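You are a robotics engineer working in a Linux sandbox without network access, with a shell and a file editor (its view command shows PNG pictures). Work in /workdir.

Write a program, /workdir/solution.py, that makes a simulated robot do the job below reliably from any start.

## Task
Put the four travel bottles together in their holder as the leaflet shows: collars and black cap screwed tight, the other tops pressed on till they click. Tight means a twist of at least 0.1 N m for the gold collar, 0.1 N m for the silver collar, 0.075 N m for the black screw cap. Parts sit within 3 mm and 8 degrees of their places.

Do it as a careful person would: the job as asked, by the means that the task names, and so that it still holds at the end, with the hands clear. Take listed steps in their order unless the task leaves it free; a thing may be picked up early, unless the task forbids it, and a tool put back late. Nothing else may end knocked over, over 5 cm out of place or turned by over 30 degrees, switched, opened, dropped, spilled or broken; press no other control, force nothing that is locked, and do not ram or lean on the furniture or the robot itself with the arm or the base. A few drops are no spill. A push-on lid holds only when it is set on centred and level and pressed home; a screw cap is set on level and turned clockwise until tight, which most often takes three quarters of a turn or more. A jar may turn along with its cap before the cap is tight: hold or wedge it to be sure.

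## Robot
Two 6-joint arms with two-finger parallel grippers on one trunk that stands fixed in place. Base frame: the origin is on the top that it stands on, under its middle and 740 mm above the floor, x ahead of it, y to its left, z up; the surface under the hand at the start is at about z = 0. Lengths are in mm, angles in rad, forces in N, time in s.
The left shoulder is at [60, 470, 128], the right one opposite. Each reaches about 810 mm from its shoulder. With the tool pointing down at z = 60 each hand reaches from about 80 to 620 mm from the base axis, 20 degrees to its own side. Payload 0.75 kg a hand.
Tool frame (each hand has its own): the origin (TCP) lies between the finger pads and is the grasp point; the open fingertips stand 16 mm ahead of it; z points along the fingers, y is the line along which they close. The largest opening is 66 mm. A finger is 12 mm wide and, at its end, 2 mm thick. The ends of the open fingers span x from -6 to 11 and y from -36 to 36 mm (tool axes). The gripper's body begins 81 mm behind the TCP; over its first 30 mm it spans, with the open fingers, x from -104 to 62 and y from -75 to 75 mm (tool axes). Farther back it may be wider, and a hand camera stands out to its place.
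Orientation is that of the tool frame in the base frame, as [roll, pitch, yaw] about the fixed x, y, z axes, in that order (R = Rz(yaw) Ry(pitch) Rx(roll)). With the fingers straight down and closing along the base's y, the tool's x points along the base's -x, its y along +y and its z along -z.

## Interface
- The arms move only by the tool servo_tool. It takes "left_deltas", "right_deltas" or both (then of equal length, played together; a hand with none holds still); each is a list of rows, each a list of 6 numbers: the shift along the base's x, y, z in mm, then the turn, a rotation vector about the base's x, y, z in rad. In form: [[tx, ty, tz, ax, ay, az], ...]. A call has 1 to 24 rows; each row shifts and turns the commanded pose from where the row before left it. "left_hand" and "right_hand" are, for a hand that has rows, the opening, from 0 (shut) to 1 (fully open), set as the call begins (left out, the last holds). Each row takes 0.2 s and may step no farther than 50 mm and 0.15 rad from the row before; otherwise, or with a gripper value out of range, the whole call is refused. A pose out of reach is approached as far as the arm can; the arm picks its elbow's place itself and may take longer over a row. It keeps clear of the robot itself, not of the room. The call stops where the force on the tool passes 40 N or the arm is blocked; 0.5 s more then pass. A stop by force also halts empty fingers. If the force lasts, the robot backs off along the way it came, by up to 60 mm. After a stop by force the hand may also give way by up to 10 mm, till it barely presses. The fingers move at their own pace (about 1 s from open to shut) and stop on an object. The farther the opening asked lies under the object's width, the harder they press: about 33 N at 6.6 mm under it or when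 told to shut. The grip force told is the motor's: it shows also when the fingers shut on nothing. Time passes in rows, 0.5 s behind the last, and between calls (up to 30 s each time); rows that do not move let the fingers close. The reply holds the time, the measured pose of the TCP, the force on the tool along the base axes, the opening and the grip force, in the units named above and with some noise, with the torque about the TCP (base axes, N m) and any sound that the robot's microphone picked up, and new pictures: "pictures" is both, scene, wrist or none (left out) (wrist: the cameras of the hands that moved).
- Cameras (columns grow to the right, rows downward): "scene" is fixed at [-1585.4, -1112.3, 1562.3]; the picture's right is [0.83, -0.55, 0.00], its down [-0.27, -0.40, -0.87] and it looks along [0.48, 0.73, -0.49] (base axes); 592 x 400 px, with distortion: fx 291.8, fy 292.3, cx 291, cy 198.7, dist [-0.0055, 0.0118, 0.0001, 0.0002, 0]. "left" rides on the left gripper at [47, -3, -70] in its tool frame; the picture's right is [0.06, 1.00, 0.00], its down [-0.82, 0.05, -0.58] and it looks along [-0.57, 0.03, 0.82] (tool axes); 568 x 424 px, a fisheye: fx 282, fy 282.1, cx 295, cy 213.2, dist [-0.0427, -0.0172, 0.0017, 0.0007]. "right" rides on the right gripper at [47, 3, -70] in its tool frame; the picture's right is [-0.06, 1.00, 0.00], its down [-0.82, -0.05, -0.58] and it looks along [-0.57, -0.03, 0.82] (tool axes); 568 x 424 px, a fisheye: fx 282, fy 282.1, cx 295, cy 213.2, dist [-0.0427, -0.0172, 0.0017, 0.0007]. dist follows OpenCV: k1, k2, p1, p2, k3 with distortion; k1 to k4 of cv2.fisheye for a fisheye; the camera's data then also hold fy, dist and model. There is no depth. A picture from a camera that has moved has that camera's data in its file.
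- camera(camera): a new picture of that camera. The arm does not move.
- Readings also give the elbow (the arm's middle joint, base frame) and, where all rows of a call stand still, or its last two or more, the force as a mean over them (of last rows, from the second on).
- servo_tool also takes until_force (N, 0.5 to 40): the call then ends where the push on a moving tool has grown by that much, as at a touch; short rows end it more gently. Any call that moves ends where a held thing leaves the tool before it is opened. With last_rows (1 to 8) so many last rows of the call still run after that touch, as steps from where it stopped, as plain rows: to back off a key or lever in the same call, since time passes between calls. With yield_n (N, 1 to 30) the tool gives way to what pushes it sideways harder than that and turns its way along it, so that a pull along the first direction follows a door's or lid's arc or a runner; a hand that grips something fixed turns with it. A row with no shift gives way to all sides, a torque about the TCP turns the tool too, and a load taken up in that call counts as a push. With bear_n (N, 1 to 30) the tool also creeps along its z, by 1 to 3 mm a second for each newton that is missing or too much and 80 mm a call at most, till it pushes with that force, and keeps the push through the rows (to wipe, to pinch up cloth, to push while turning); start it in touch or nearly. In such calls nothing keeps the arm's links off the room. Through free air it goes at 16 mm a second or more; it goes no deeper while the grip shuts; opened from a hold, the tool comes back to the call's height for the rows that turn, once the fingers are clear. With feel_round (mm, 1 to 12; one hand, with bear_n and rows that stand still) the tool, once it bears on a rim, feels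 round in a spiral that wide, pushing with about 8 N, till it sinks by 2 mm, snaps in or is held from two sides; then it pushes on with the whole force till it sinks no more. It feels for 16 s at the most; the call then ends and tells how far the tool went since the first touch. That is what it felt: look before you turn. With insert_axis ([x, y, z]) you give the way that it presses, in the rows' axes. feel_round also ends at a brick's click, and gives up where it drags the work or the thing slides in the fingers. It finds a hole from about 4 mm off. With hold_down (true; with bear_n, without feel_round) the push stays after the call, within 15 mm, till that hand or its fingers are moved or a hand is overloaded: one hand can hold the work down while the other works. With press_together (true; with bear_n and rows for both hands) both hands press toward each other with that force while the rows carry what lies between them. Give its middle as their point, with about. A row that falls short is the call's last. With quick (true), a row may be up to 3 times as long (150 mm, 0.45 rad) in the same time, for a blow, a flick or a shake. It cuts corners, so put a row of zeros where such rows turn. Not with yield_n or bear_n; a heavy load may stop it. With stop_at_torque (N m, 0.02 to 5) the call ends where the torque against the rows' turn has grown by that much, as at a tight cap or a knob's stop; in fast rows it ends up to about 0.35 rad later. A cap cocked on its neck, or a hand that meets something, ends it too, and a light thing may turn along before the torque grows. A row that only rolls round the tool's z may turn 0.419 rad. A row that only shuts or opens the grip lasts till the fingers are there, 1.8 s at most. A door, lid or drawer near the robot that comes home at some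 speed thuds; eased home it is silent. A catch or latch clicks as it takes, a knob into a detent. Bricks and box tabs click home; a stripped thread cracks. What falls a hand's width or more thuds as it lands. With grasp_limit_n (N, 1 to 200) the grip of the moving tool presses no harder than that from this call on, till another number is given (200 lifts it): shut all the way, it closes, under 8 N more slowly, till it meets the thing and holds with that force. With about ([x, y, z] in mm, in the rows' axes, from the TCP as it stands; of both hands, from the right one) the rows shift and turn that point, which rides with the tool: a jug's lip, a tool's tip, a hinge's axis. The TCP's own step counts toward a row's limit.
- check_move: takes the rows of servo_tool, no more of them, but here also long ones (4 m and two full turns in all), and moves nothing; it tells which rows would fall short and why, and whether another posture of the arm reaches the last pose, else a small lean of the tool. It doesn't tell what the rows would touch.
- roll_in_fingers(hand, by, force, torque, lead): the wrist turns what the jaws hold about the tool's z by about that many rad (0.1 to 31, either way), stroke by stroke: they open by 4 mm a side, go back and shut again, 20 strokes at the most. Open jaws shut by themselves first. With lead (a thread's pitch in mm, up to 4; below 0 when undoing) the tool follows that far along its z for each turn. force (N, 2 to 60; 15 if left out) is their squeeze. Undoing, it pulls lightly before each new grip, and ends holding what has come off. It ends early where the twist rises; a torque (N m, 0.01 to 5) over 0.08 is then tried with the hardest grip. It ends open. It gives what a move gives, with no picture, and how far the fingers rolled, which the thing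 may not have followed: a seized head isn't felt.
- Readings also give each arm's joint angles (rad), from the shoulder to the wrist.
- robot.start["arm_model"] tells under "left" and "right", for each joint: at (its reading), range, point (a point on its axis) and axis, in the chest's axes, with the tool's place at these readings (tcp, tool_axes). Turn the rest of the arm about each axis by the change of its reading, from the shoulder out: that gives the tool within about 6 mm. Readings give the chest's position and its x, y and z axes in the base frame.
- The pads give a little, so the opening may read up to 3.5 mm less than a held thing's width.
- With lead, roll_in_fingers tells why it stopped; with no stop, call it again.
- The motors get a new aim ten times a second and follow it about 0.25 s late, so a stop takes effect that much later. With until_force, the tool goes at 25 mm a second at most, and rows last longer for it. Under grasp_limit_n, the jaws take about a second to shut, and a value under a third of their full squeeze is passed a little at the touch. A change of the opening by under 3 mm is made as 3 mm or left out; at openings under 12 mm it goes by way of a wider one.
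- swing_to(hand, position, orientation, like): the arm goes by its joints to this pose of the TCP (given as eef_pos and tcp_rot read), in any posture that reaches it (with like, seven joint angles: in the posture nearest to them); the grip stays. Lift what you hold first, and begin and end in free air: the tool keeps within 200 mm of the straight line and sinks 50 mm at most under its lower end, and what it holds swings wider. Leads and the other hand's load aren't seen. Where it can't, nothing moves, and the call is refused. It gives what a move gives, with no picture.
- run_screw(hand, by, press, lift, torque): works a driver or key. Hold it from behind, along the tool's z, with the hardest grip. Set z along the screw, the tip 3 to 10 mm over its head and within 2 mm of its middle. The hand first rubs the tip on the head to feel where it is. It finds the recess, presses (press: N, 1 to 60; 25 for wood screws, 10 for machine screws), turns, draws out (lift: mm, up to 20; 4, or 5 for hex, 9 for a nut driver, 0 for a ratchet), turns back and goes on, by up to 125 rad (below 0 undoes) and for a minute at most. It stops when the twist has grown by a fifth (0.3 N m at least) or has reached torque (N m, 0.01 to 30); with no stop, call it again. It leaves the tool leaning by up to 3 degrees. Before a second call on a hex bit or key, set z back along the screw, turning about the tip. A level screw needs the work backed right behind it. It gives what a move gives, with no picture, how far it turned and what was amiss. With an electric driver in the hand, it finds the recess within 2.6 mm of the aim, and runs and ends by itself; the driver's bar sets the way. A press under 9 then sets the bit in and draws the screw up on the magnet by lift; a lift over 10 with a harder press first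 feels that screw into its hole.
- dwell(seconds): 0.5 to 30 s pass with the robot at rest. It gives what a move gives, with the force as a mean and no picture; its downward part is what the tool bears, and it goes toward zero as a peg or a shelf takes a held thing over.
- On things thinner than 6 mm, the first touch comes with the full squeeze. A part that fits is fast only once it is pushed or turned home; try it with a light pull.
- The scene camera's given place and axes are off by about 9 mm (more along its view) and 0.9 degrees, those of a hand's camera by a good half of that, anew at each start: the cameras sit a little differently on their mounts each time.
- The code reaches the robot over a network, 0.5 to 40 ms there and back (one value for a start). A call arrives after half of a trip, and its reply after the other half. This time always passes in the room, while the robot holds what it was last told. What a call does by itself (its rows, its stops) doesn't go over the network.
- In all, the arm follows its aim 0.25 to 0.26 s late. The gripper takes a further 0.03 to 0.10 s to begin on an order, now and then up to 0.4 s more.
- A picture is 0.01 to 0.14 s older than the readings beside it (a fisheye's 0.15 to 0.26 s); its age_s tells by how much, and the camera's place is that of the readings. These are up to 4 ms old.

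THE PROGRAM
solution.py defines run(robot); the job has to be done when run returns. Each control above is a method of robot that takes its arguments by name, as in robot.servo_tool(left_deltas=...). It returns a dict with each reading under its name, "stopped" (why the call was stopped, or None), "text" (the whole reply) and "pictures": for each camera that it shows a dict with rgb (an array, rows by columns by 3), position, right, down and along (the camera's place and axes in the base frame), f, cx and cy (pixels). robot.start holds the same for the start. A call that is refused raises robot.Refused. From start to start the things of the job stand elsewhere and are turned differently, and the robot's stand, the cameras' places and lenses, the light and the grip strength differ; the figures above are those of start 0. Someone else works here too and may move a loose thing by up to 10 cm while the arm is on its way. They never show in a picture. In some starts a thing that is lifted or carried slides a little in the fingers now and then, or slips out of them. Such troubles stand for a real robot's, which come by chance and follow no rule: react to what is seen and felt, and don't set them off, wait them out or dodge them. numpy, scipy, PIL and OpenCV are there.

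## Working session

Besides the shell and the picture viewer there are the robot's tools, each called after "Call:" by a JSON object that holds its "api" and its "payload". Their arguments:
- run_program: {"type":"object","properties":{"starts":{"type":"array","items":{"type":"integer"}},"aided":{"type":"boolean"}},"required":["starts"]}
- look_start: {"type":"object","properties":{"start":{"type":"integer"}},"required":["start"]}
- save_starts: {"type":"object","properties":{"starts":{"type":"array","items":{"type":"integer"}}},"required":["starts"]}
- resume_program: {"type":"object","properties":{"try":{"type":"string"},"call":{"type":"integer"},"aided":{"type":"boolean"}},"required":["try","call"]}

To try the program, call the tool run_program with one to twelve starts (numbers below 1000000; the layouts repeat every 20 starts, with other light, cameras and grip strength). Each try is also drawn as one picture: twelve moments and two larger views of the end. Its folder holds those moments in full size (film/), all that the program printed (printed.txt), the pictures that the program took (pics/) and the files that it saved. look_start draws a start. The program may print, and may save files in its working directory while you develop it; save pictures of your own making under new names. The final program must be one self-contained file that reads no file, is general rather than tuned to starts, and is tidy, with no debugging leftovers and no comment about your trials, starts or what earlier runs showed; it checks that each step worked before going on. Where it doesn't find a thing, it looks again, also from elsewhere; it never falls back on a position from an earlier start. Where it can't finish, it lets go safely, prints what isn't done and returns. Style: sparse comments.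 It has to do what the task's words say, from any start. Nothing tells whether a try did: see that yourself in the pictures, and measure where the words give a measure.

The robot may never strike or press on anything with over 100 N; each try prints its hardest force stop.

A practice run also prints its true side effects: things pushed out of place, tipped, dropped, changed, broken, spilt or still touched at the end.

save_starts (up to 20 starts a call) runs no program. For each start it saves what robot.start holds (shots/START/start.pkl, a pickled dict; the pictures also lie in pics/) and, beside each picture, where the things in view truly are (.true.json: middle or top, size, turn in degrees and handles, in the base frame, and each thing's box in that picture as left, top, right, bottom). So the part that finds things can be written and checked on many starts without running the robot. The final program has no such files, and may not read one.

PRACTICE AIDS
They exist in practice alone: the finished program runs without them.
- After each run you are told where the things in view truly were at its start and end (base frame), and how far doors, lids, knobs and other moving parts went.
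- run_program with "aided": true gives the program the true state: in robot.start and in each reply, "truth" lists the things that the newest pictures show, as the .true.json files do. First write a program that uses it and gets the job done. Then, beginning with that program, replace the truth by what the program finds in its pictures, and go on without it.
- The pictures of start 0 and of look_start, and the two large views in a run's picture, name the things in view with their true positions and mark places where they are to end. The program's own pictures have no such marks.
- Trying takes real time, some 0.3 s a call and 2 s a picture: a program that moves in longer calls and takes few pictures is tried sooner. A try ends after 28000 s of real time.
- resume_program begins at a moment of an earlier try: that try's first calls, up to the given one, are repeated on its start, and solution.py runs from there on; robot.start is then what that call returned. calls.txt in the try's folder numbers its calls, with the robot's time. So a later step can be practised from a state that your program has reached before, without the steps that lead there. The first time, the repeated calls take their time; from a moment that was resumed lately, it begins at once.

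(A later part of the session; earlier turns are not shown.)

View /tmp/a.png

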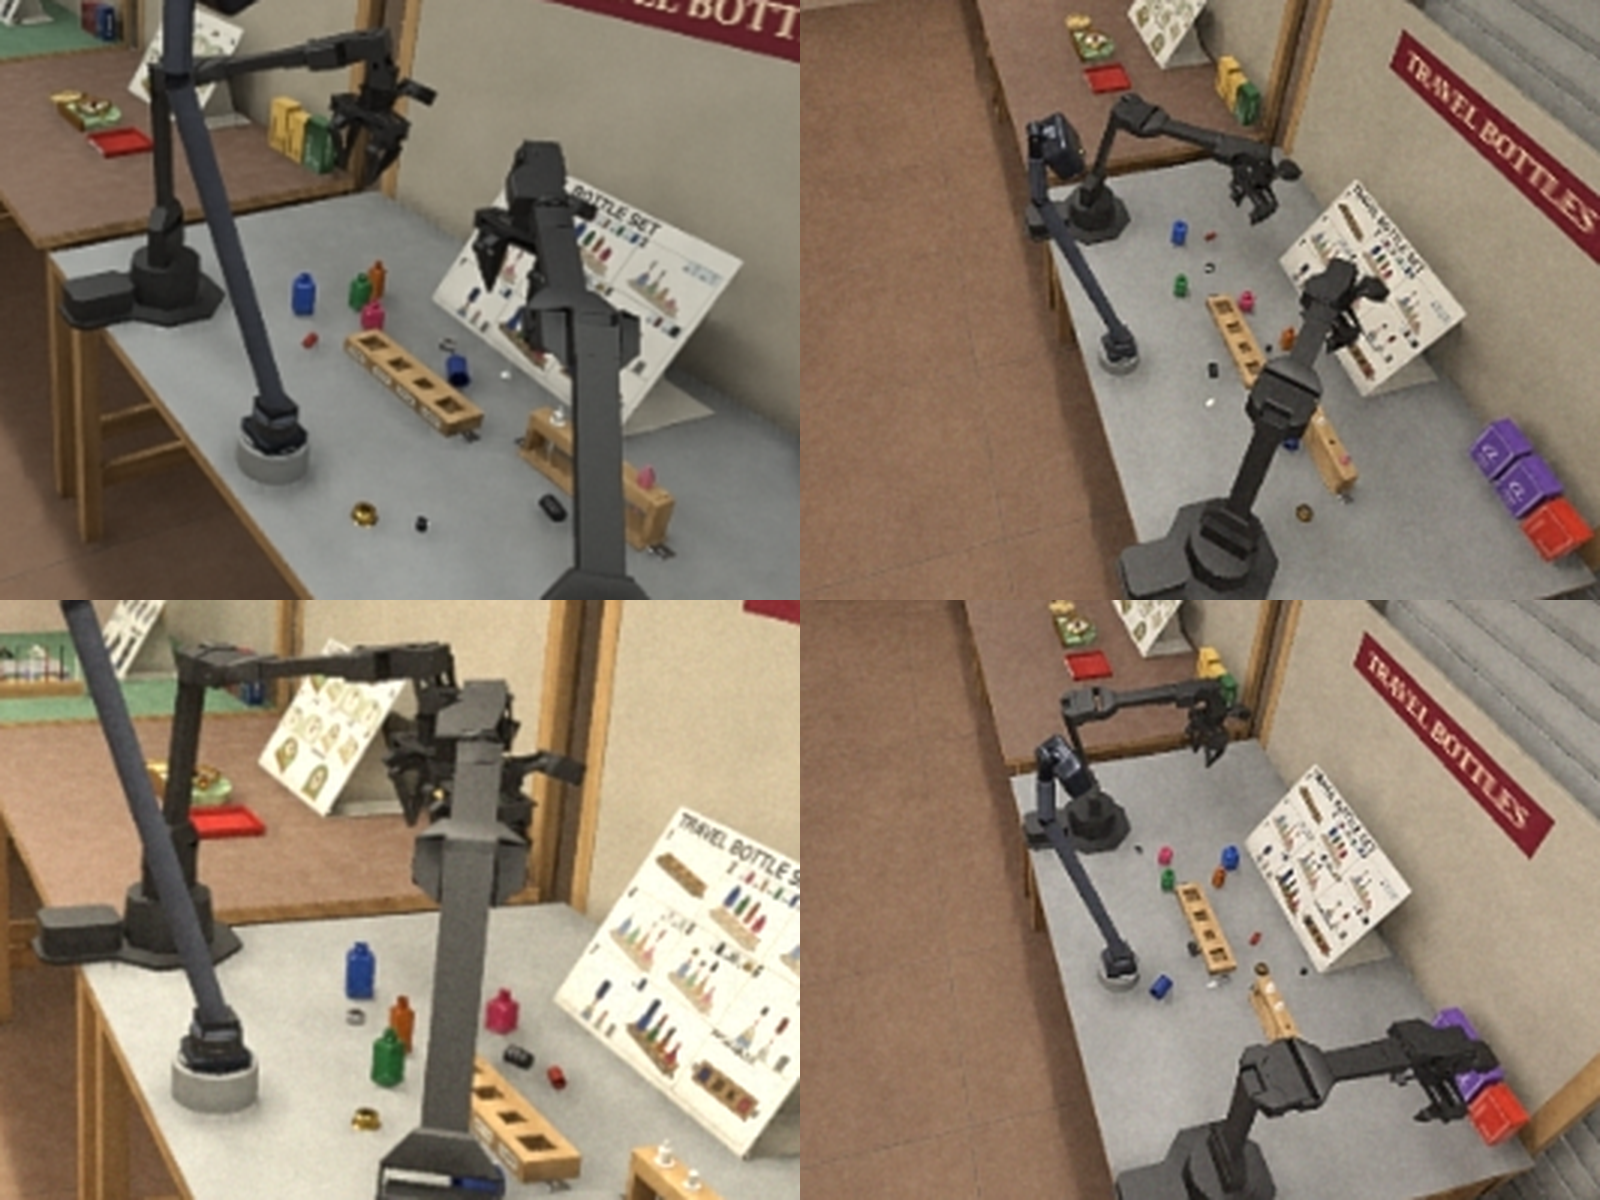

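View /tmp/b.png

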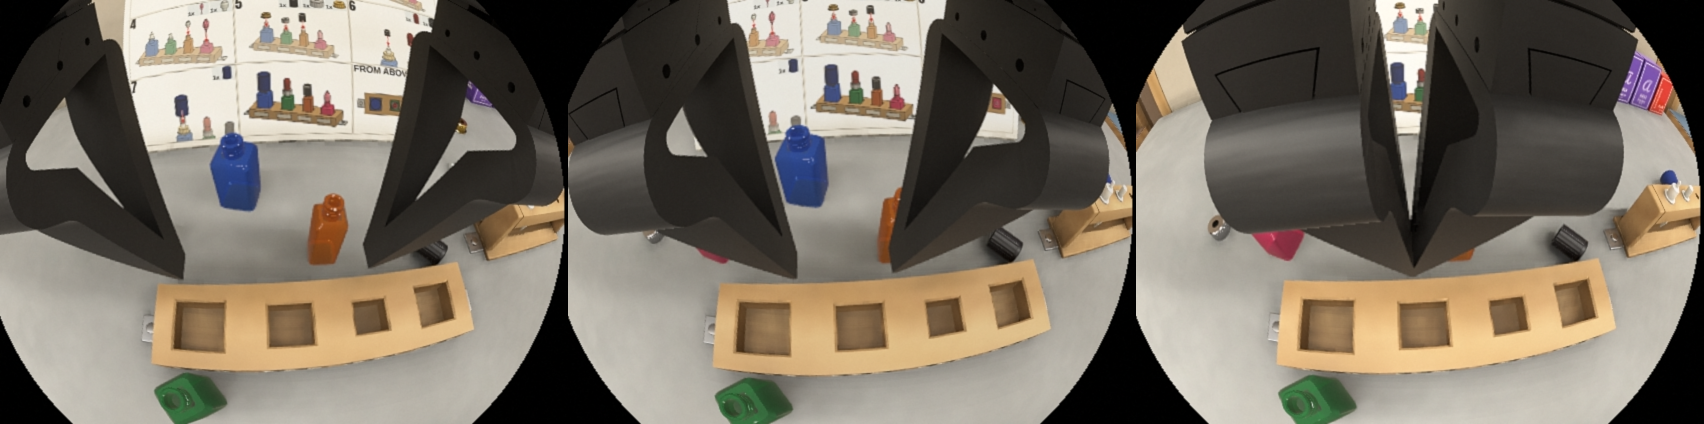

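```bash
mkdir -p /workdir/dev; cd /workdir; cat > dev/ex.py <<'EOF'
import numpy as np, pickle, time, os, sys
from scipy.spatial.transform import Rotation as Rot
def pose(r, h):
    return np.array(r[h+'_eef_pos']), Rot.from_euler('xyz', r[h+'_tcp_rot']).as_matrix()
DOWN = np.diag([-1., 1, -1])
def ori(yaw=0, tilt=0, side=0):
    """yaw deg about z; tilt deg >0: camera side lower (fingers point forward)"""
    return Rot.from_euler('z', yaw, degrees=True).as_matrix() @ Rot.from_euler('y', -tilt, degrees=True).as_matrix() @ Rot.from_euler('x', side, degrees=True).as_matrix() @ DOWN
class Ex:
    def __init__(s, robot, cmd=None):
        s.robot = robot; s.r = robot.start; s.log = []
        s.cmd = cmd or {h: pose(s.r, h) for h in ('left', 'right')}
        s.f = open('out.txt', 'w')
    def p(s, *a):
        print(*a, file=s.f, flush=True)
    def rec(s, r, tag=''):
        if 'time_s' in r: s.r = r
        s.log.append(dict(r=r, last=s.r, cmd=dict(s.cmd), tag=tag))
        if r.get('stopped'): s.p('STOP', tag, r['stopped'])
        return r
    def go(s, h, p, R, tag='', still=0, step=40, **k):
        p0, R0 = s.cmd[h]
        d = np.array(p) - p0
        w = Rot.from_matrix(R @ R0.T).as_rotvec()
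        n = int(max(np.ceil(np.linalg.norm(d)/step), np.ceil(np.linalg.norm(w)/.14), 1))
        rows = [list(d/n)+list(w/n)]*n + [[0]*6]*still
        s.cmd[h] = (np.array(p, float), R)
        while len(rows) > 24:
            s.rec(s.robot.servo_tool(**{h+'_deltas': rows[:20]}, **{a: b for a, b in k.items() if a != 'pictures'})); rows = rows[20:]
        return s.rec(s.robot.servo_tool(**{h+'_deltas': rows}, **k), tag)
    def shot(s, h, p, R, tag='', **k):
        return s.go(h, p, R, tag, still=3, pictures='wrist', **k)
    def cam(s, h, tag=''):
        return s.rec(s.robot.camera(camera=h), tag)
    def save(s):
        pickle.dump(dict(start=s.robot.start, log=s.log, cmd=s.cmd), open('log.pkl', 'wb'))
EOF
cat > solution.py <<'EOF'
import sys; sys.path.insert(0, '/workdir/dev')
from ex import *
def run(robot):
    e = Ex(robot)
    try:
        e.go('left', [280, 330, 250], ori(-30))
        e.shot('right', [400, -80, 190], ori(0, 15), 'leaf')
        e.shot('right', [470, -10, 190], ori(0, 20), 'leaf')
        e.shot('right', [470, -150, 190], ori(0, 20), 'leaf')
        e.shot('right', [490, -80, 260], ori(0, 20), 'leaf')
        e.shot('right', [440, -80, 130], ori(0, 20), 'leaf')
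        e.go('right', [400, -186, 140], ori())
        for name, p, z, yaws in [('bulb', [427, -186], 45, [0, 70]), ('ball', [455, -284], 45, [0, 70]), ('gold', [553, -352], 45, [-20]),
                                 ('blue', [403, -427], 125, [0, 68]), ('black', [347, -191], 50, [0, 45, -45]), ('head', [127, -56], 45, [40])]:
            for y in yaws:
                if name=='black' and y==-45: z=70
                e.go('right', p+[150], ori(y))
                e.shot('right', p+[z], ori(y), name)
                e.go('right', p+[150], ori(y))
        for y in (-303, -348, -438):
            e.go('right', [335, y, 150], ori(0, 0))
            e.shot('right', [335, y, 125], ori(0, 0), 'rack')
            e.shot('right', [310, y, 100], ori(0, 40), 'rackside') if y > -400 else None
            e.go('right', [335, y, 150], ori(0, 0))
        e.go('right', [290, -250, 200], ori(0, 0))
        e.shot('right', [250, -250, 150], ori(-30, 20), 'rackside')
        for p, R in [([290, -50, 110], ori()), ([290, 30, 110], ori()), ([290, -130, 100], ori()), ([250, -90, 100], ori(0, 40)), ([357, -87, 105], ori(0, 0)), ([345, -87, 100], ori(0, 40)),
                     ([425, -16, 110], ori(0, 0)), ([405, -16, 105], ori(0, 40)), ([369, 64, 100], ori(30, 0)), ([235, 13, 110], ori(30, 0))]:
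            e.shot('right', p, R, 'holder')
        e.go('right', [280, -250, 250], ori(30))
        e.go('left', [383, 147, 150], ori(-20))
        e.shot('left', [383, 147, 45], ori(-20), 'silver')
        e.go('left', [383, 147, 150], ori(-20))
        # gripper shape
        e.go('left', [280, 200, 250], ori(-90, 55))
        for y in (0, 90, -90):
            e.go('right', [280, 0, 230], ori(y), still=2)
            e.shot('left', [280, 130, 280], ori(-90, 55), 'grip')
        e.go('right', [280, 0, 230], ori(0), still=2, right_hand=0.2)
        e.shot('left', [280, 70, 220], ori(-90, 55), 'grip')
        e.go('left', [280, 130, 220], ori(-90, 55))
        e.go('right', [280, 0, 230], ori(90), still=2)
        e.shot('left', [280, 60, 220], ori(-90, 55), 'grip')
    finally:
        e.save()
EOF
```

```text
(no output)
```

Call:
{"api": "run_program", "payload": {"starts": [0]}}

```text
start 0: the program ran to its end; ended at 142 s after 80 calls; force stops 0; side effects: none; picture: runs/003_start0/film.png
truly, at the start (base frame, mm): spray bottle middle [425.0, -16.0, 37.0], turned 166.0 degrees; dropper bottle middle [235.0, 13.0, 34.0], turned 124.0 degrees; roller bottle middle [357.0, -87.0, 37.0], turned -92.0 degrees; dabber bottle middle [369.0, 64.0, 27.0], turned -19.0 degrees; spray pump middle [350.0, -303.0, 51.0], turned -90.0 degrees; pipette middle [350.0, -348.0, 49.0], turned -90.0 degrees; gold collar middle [553.0, -352.0, 7.0], turned 139.0 degrees; spray head middle [127.0, -56.0, 7.0], turned -122.0 degrees; blue cap middle [403.0, -427.0, 17.0], turned 68.0 degrees; silver collar middle [383.0, 147.0, 7.0], turned -143.0 degrees; red bulb middle [427.0, -186.0, 9.0], turned -10.0 degrees; roller ball middle [455.0,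 -284.0, 7.0], turned -92.0 degrees; black screw cap middle [347.0, -191.0, 11.0], turned -135.0 degrees; glass stopper middle [350.0, -438.0, 64.0], turned -90.0 degrees; bottle leaflet middle [599.0, -80.0, 133.0], turned -90.0 degrees
truly, at the end (base frame, mm): spray bottle middle [425.0, -16.0, 37.0], turned 166.0 degrees; dropper bottle middle [235.0, 13.0, 34.0], turned 124.0 degrees; roller bottle middle [357.0, -87.0, 37.0], turned -92.0 degrees; dabber bottle middle [369.0, 64.0, 27.0], turned -19.0 degrees; spray pump middle [350.0, -303.0, 51.0], turned -90.0 degrees; gold collar middle [553.0, -352.0, 7.0], turned 139.0 degrees; spray head middle [127.0, -56.0, 7.0], turned -122.0 degrees; blue cap middle [403.0, -427.0, 17.0], turned 68.0 degrees; red bulb middle [427.0, -186.0, 9.0], turned -10.0 degrees; roller ball middle [455.0, -284.0, 7.0], turned -92.0 degrees; black screw cap middle [347.0, -191.0, 11.0], turned -135.0 degrees; glass stopper middle [350.0, -438.0, 64.0], turned -90.0 degrees; bottle leaflet middle [599.0, -80.0, 133.0], turned -90.0 degrees
```

```bash
cd /workdir; cat runs/003_start0/out.txt; cat > dev/sheet.py <<'EOF'
import pickle, sys, numpy as np, cv2
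def shots(run):
    L = pickle.load(open(f'/workdir/runs/{run}/log.pkl','rb'))['log']
    out = []
    for i, e in enumerate(L):
        for c, p in e['r'].get('pictures', {}).items():
            out.append((i, e['tag'], c, p, e))
    return out
def sheet(items, path, cols=3, crop=None, zoom=1):
    ims = []
    for i, tag, c, p, e in items:
        im = np.ascontiguousarray(p['rgb'][::-1, ::-1, ::-1])
        if crop: im = im[crop[1]:crop[3], crop[0]:crop[2]]
        im = cv2.resize(im, None, fx=zoom, fy=zoom, interpolation=cv2.INTER_CUBIC)
        cv2.putText(im, f'{i} {tag} {c}', (4, 14), 0, .5, (0, 255, 255), 1)
        ims.append(im)
    while len(ims) % cols: ims.append(np.zeros_like(ims[0]))
    cv2.imwrite(path, np.vstack([np.hstack(ims[k:k+cols]) for k in range(0, len(ims), cols)]))
EOF
cd dev; python3 -c "
from sheet import *
S=shots('003_start0')
print([(s[0],s[1]) for s in S])
sheet([s for s in S if s[1]=='leaf'][1:],'/tmp/a.png',2,zoom=1.6)
sheet([s for s in S if s[1] in 'bulb ball gold blue black head silver'.split()],'/tmp/b.png',4,crop=(150,130,410,390),zoom=1.8)
sheet([s for s in S if s[1] in 'rack rackside holder'.split()],'/tmp/c.png',4)
sheet([s for s in S if s[1]=='grip'],'/tmp/d.png',3)
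"
```

```text
[(1, 'leaf'), (2, 'leaf'), (3, 'leaf'), (4, 'leaf'), (5, 'leaf'), (8, 'bulb'), (11, 'bulb'), (14, 'ball'), (17, 'ball'), (20, 'gold'), (23, 'blue'), (26, 'blue'), (29, 'black'), (32, 'black'), (35, 'black'), (38, 'head'), (41, 'rack'), (42, 'rackside'), (45, 'rack'), (46, 'rackside'), (49, 'rack'), (52, 'rackside'), (53, 'holder'), (54, 'holder'), (55, 'holder'), (56, 'holder'), (57, 'holder'), (58, 'holder'), (59, 'holder'), (60, 'holder'), (61, 'holder'), (62, 'holder'), (65, 'silver'), (69, 'grip'), (71, 'grip'), (74, 'grip'), (76, 'grip'), (79, 'grip')]
```

View /tmp/a.png

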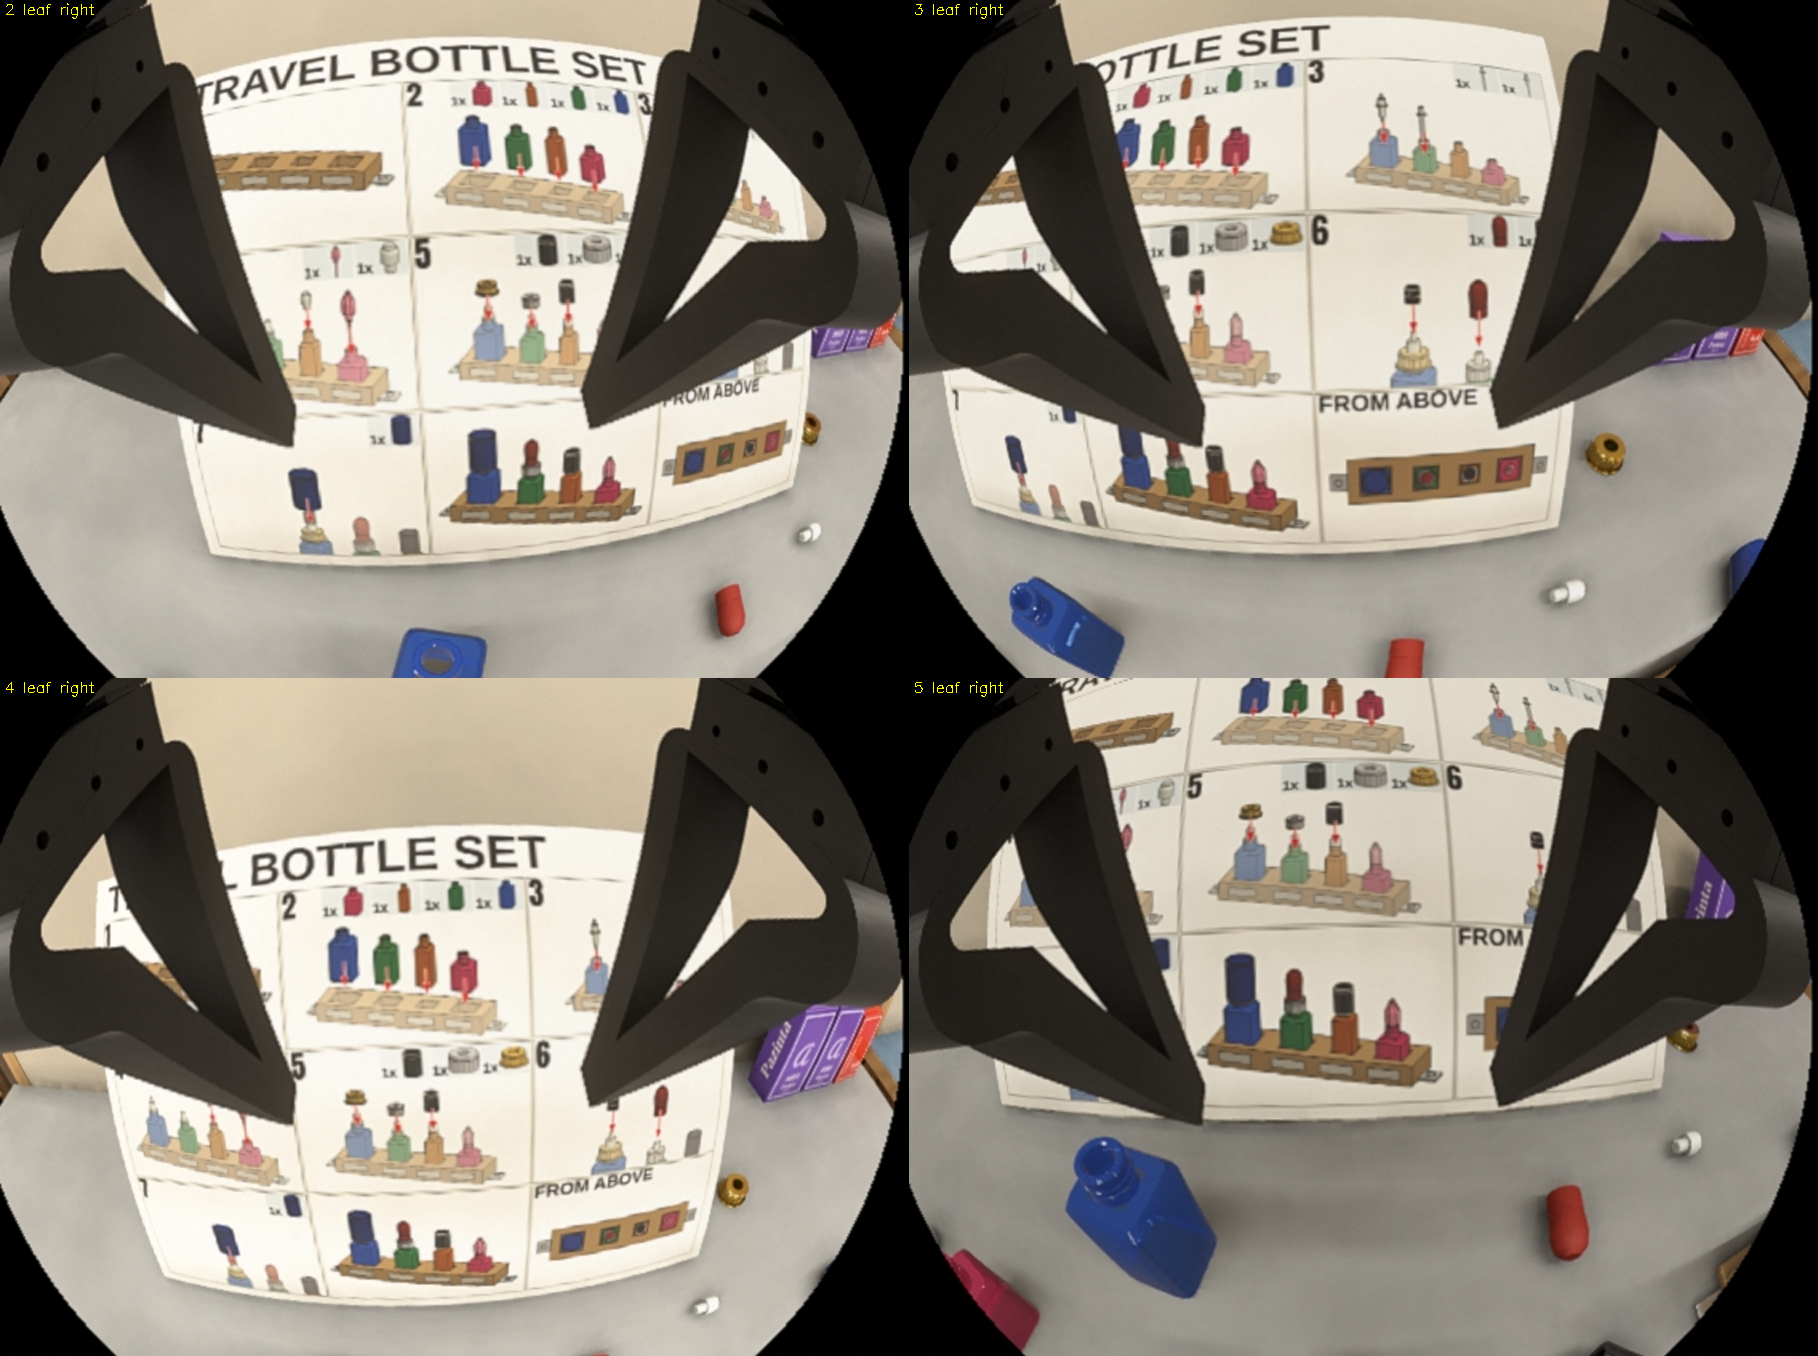

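View /tmp/b.png

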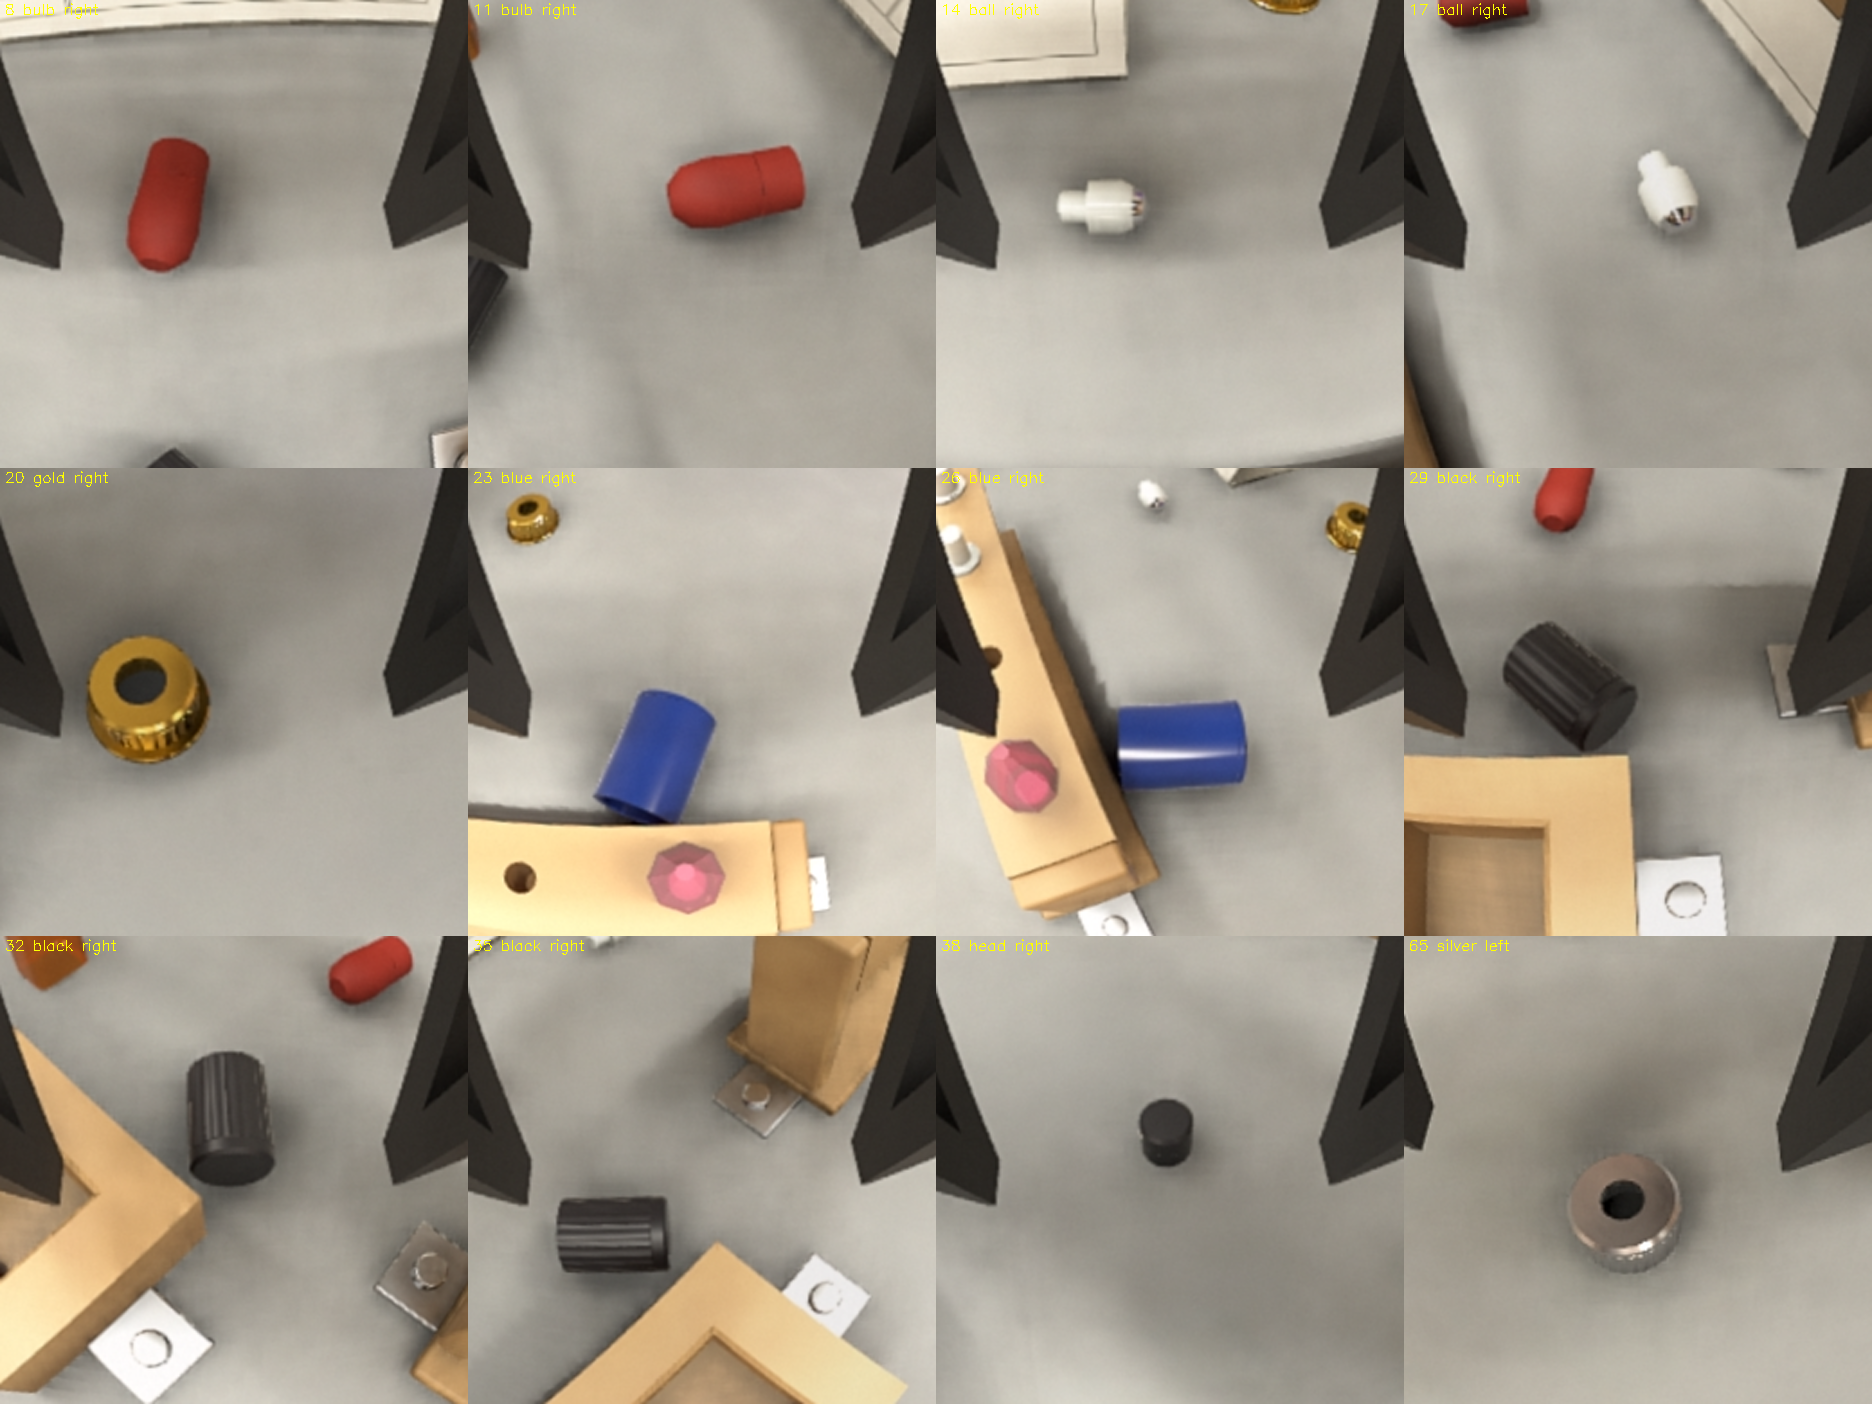

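View /tmp/c.png

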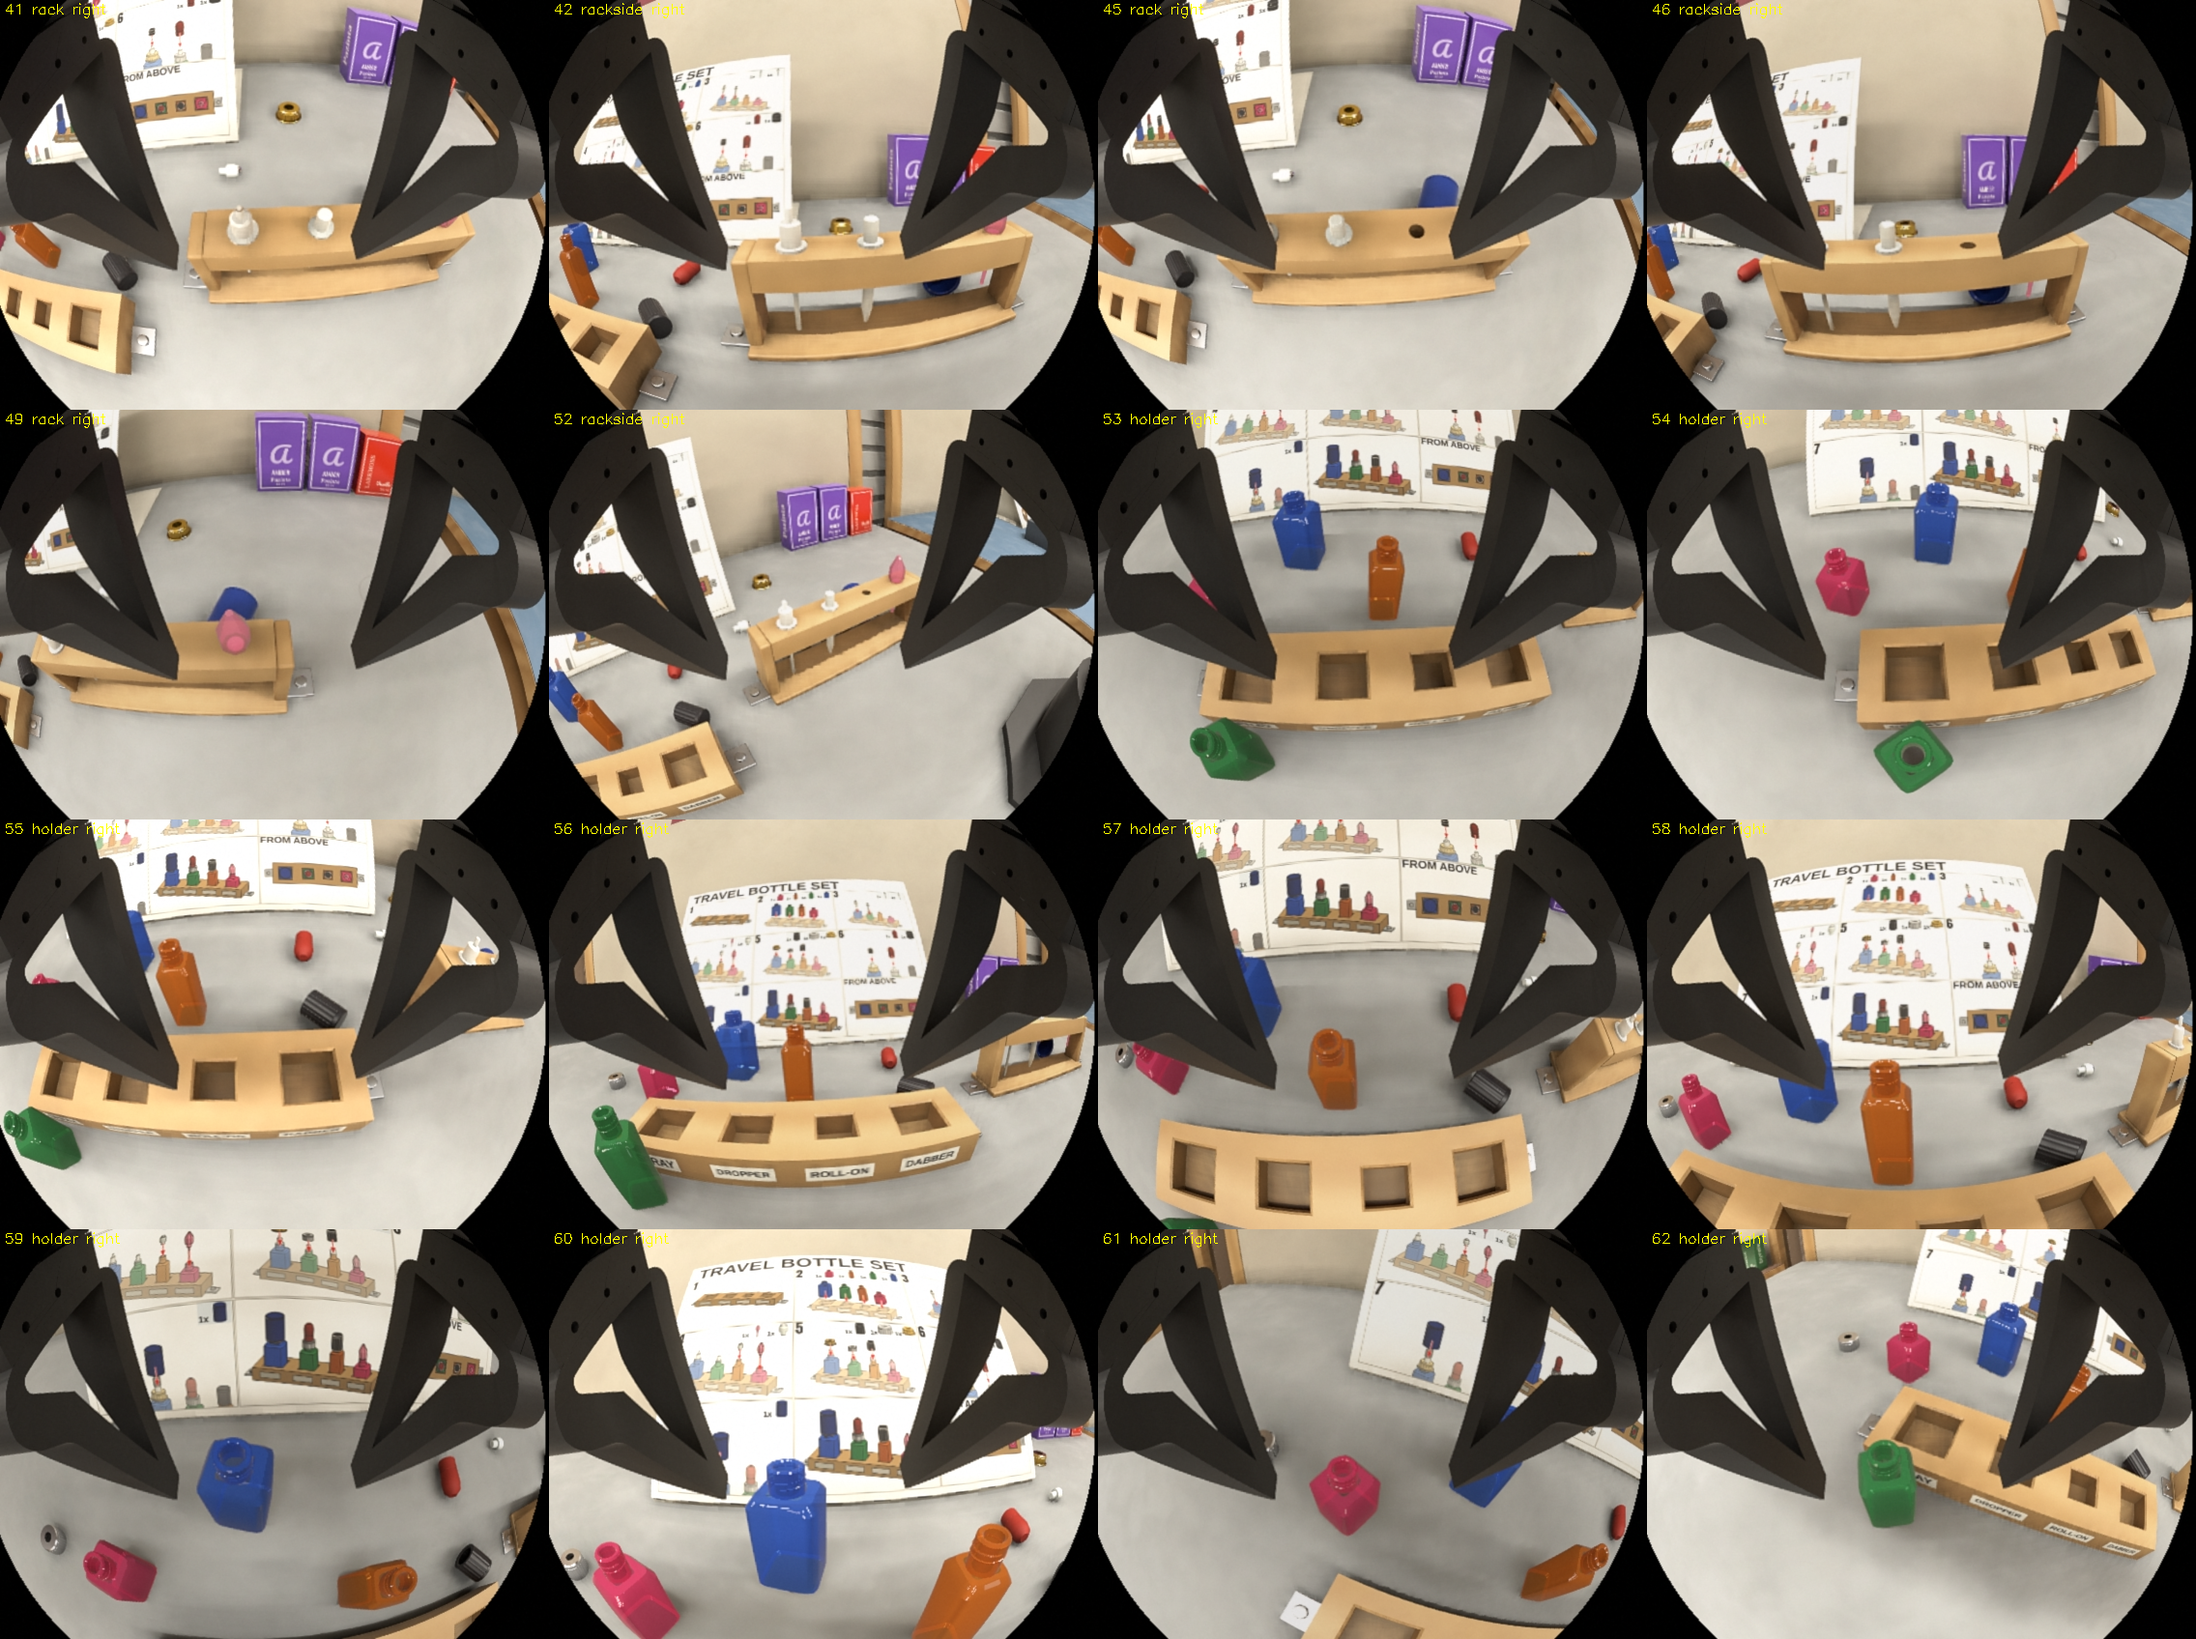

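View /tmp/d.png

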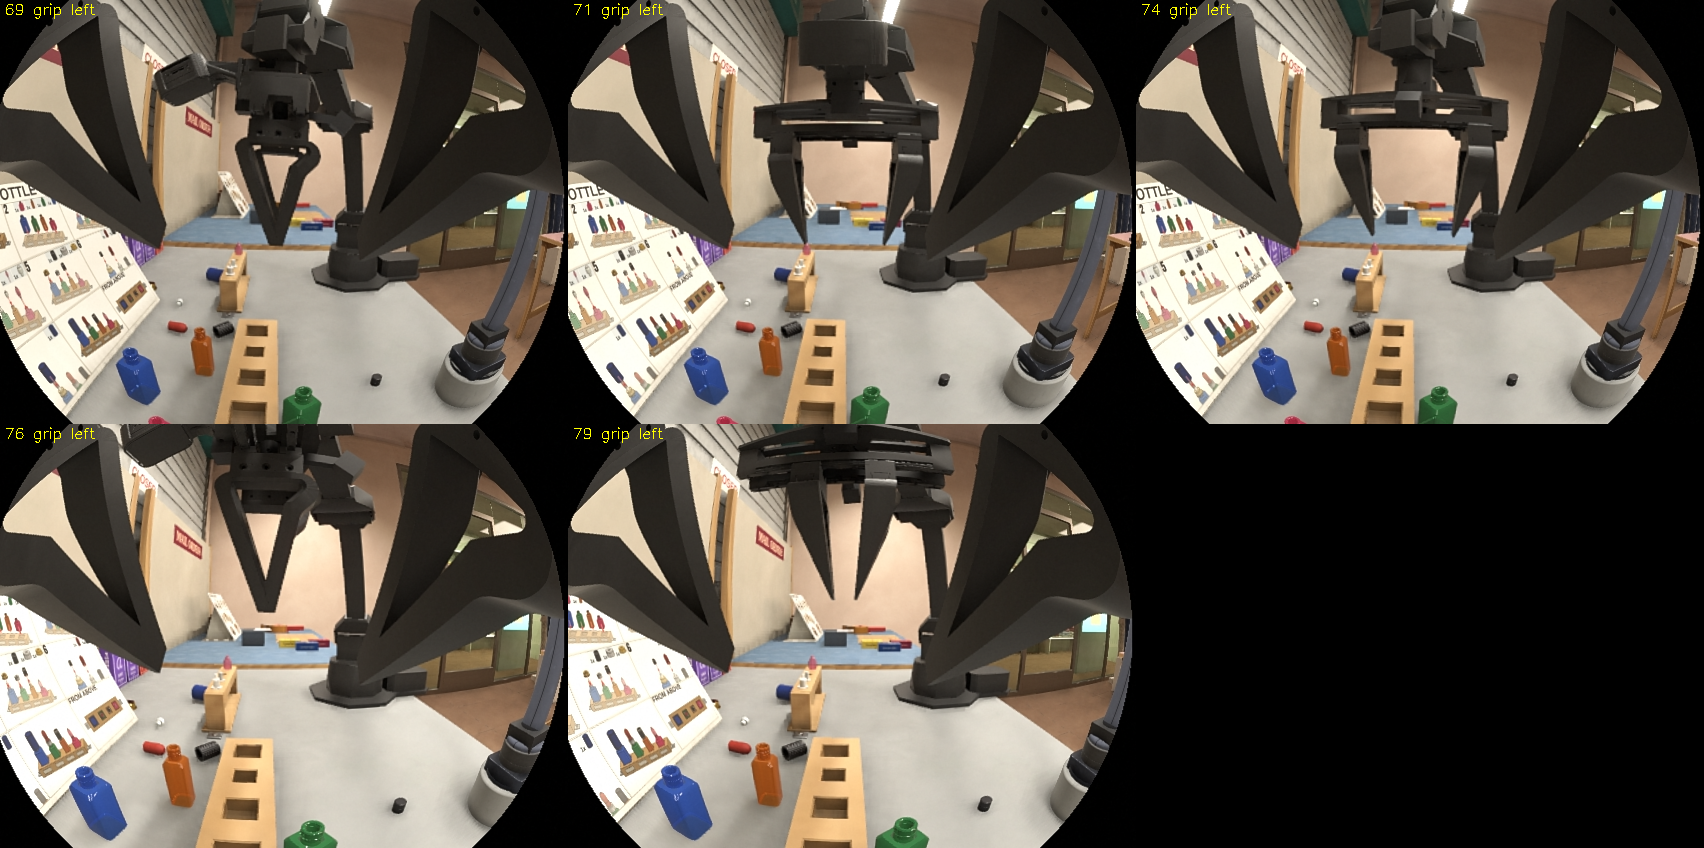

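```bash
cd /workdir; cat > solution.py <<'EOF'
import sys; sys.path.insert(0, '/workdir/dev')
from ex import *
def run(robot):
    e = Ex(robot); t0 = time.time()
    rng = np.random.default_rng(1)
    try:
        for h, o, sg in (('right', 'left', -1), ('left', 'right', 1)):
            e.go(o, [260, -sg*330, 280], ori(sg*30))
            for k in range(26):
                yaw = rng.uniform(-80, 80) - sg*20; tilt = rng.uniform(-20, 55); side = rng.uniform(-20, 20)
                R = ori(yaw, tilt, side)
                view = R @ np.array([-.57, 0, .82]) + np.array([0, 0, 0]) 
                view = R @ np.array([-.3, 0, .95])
                c = np.array([280, -20, 20]) + rng.uniform(-1, 1, 3)*[40, 110, 0]
                p = c - view*rng.uniform(110, 230)
                p[2] = max(p[2], 150); p[0] = np.clip(p[0], 190, 370)
                e.shot(h, p, R, 'cal', **{h+'_hand': 1.})
            R = ori(-sg*10)
            p = np.array([290., 0, 125])
            e.shot(h, p, R, 'base')
            for ax in range(3):
                for d in (1, 1, 1, 1, -1, -1, -1, -1, -1, -1, 1, 1):
                    p[ax] += d*1.
                    if h == 'right': e.shot(h, p, R, 'step%d' % ax)
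                    else: e.go(h, p, R, 'step%d' % ax, still=1)
            for op in (.75, .5, .25, 0.1, 1.):
                e.go(h, p, R, **{h+'_hand': op})
                e.shot(h, p, R, 'open')
    finally:
        e.p(time.time()-t0, t0, time.time())
        e.save()
EOF
```

```text
(no output)
```

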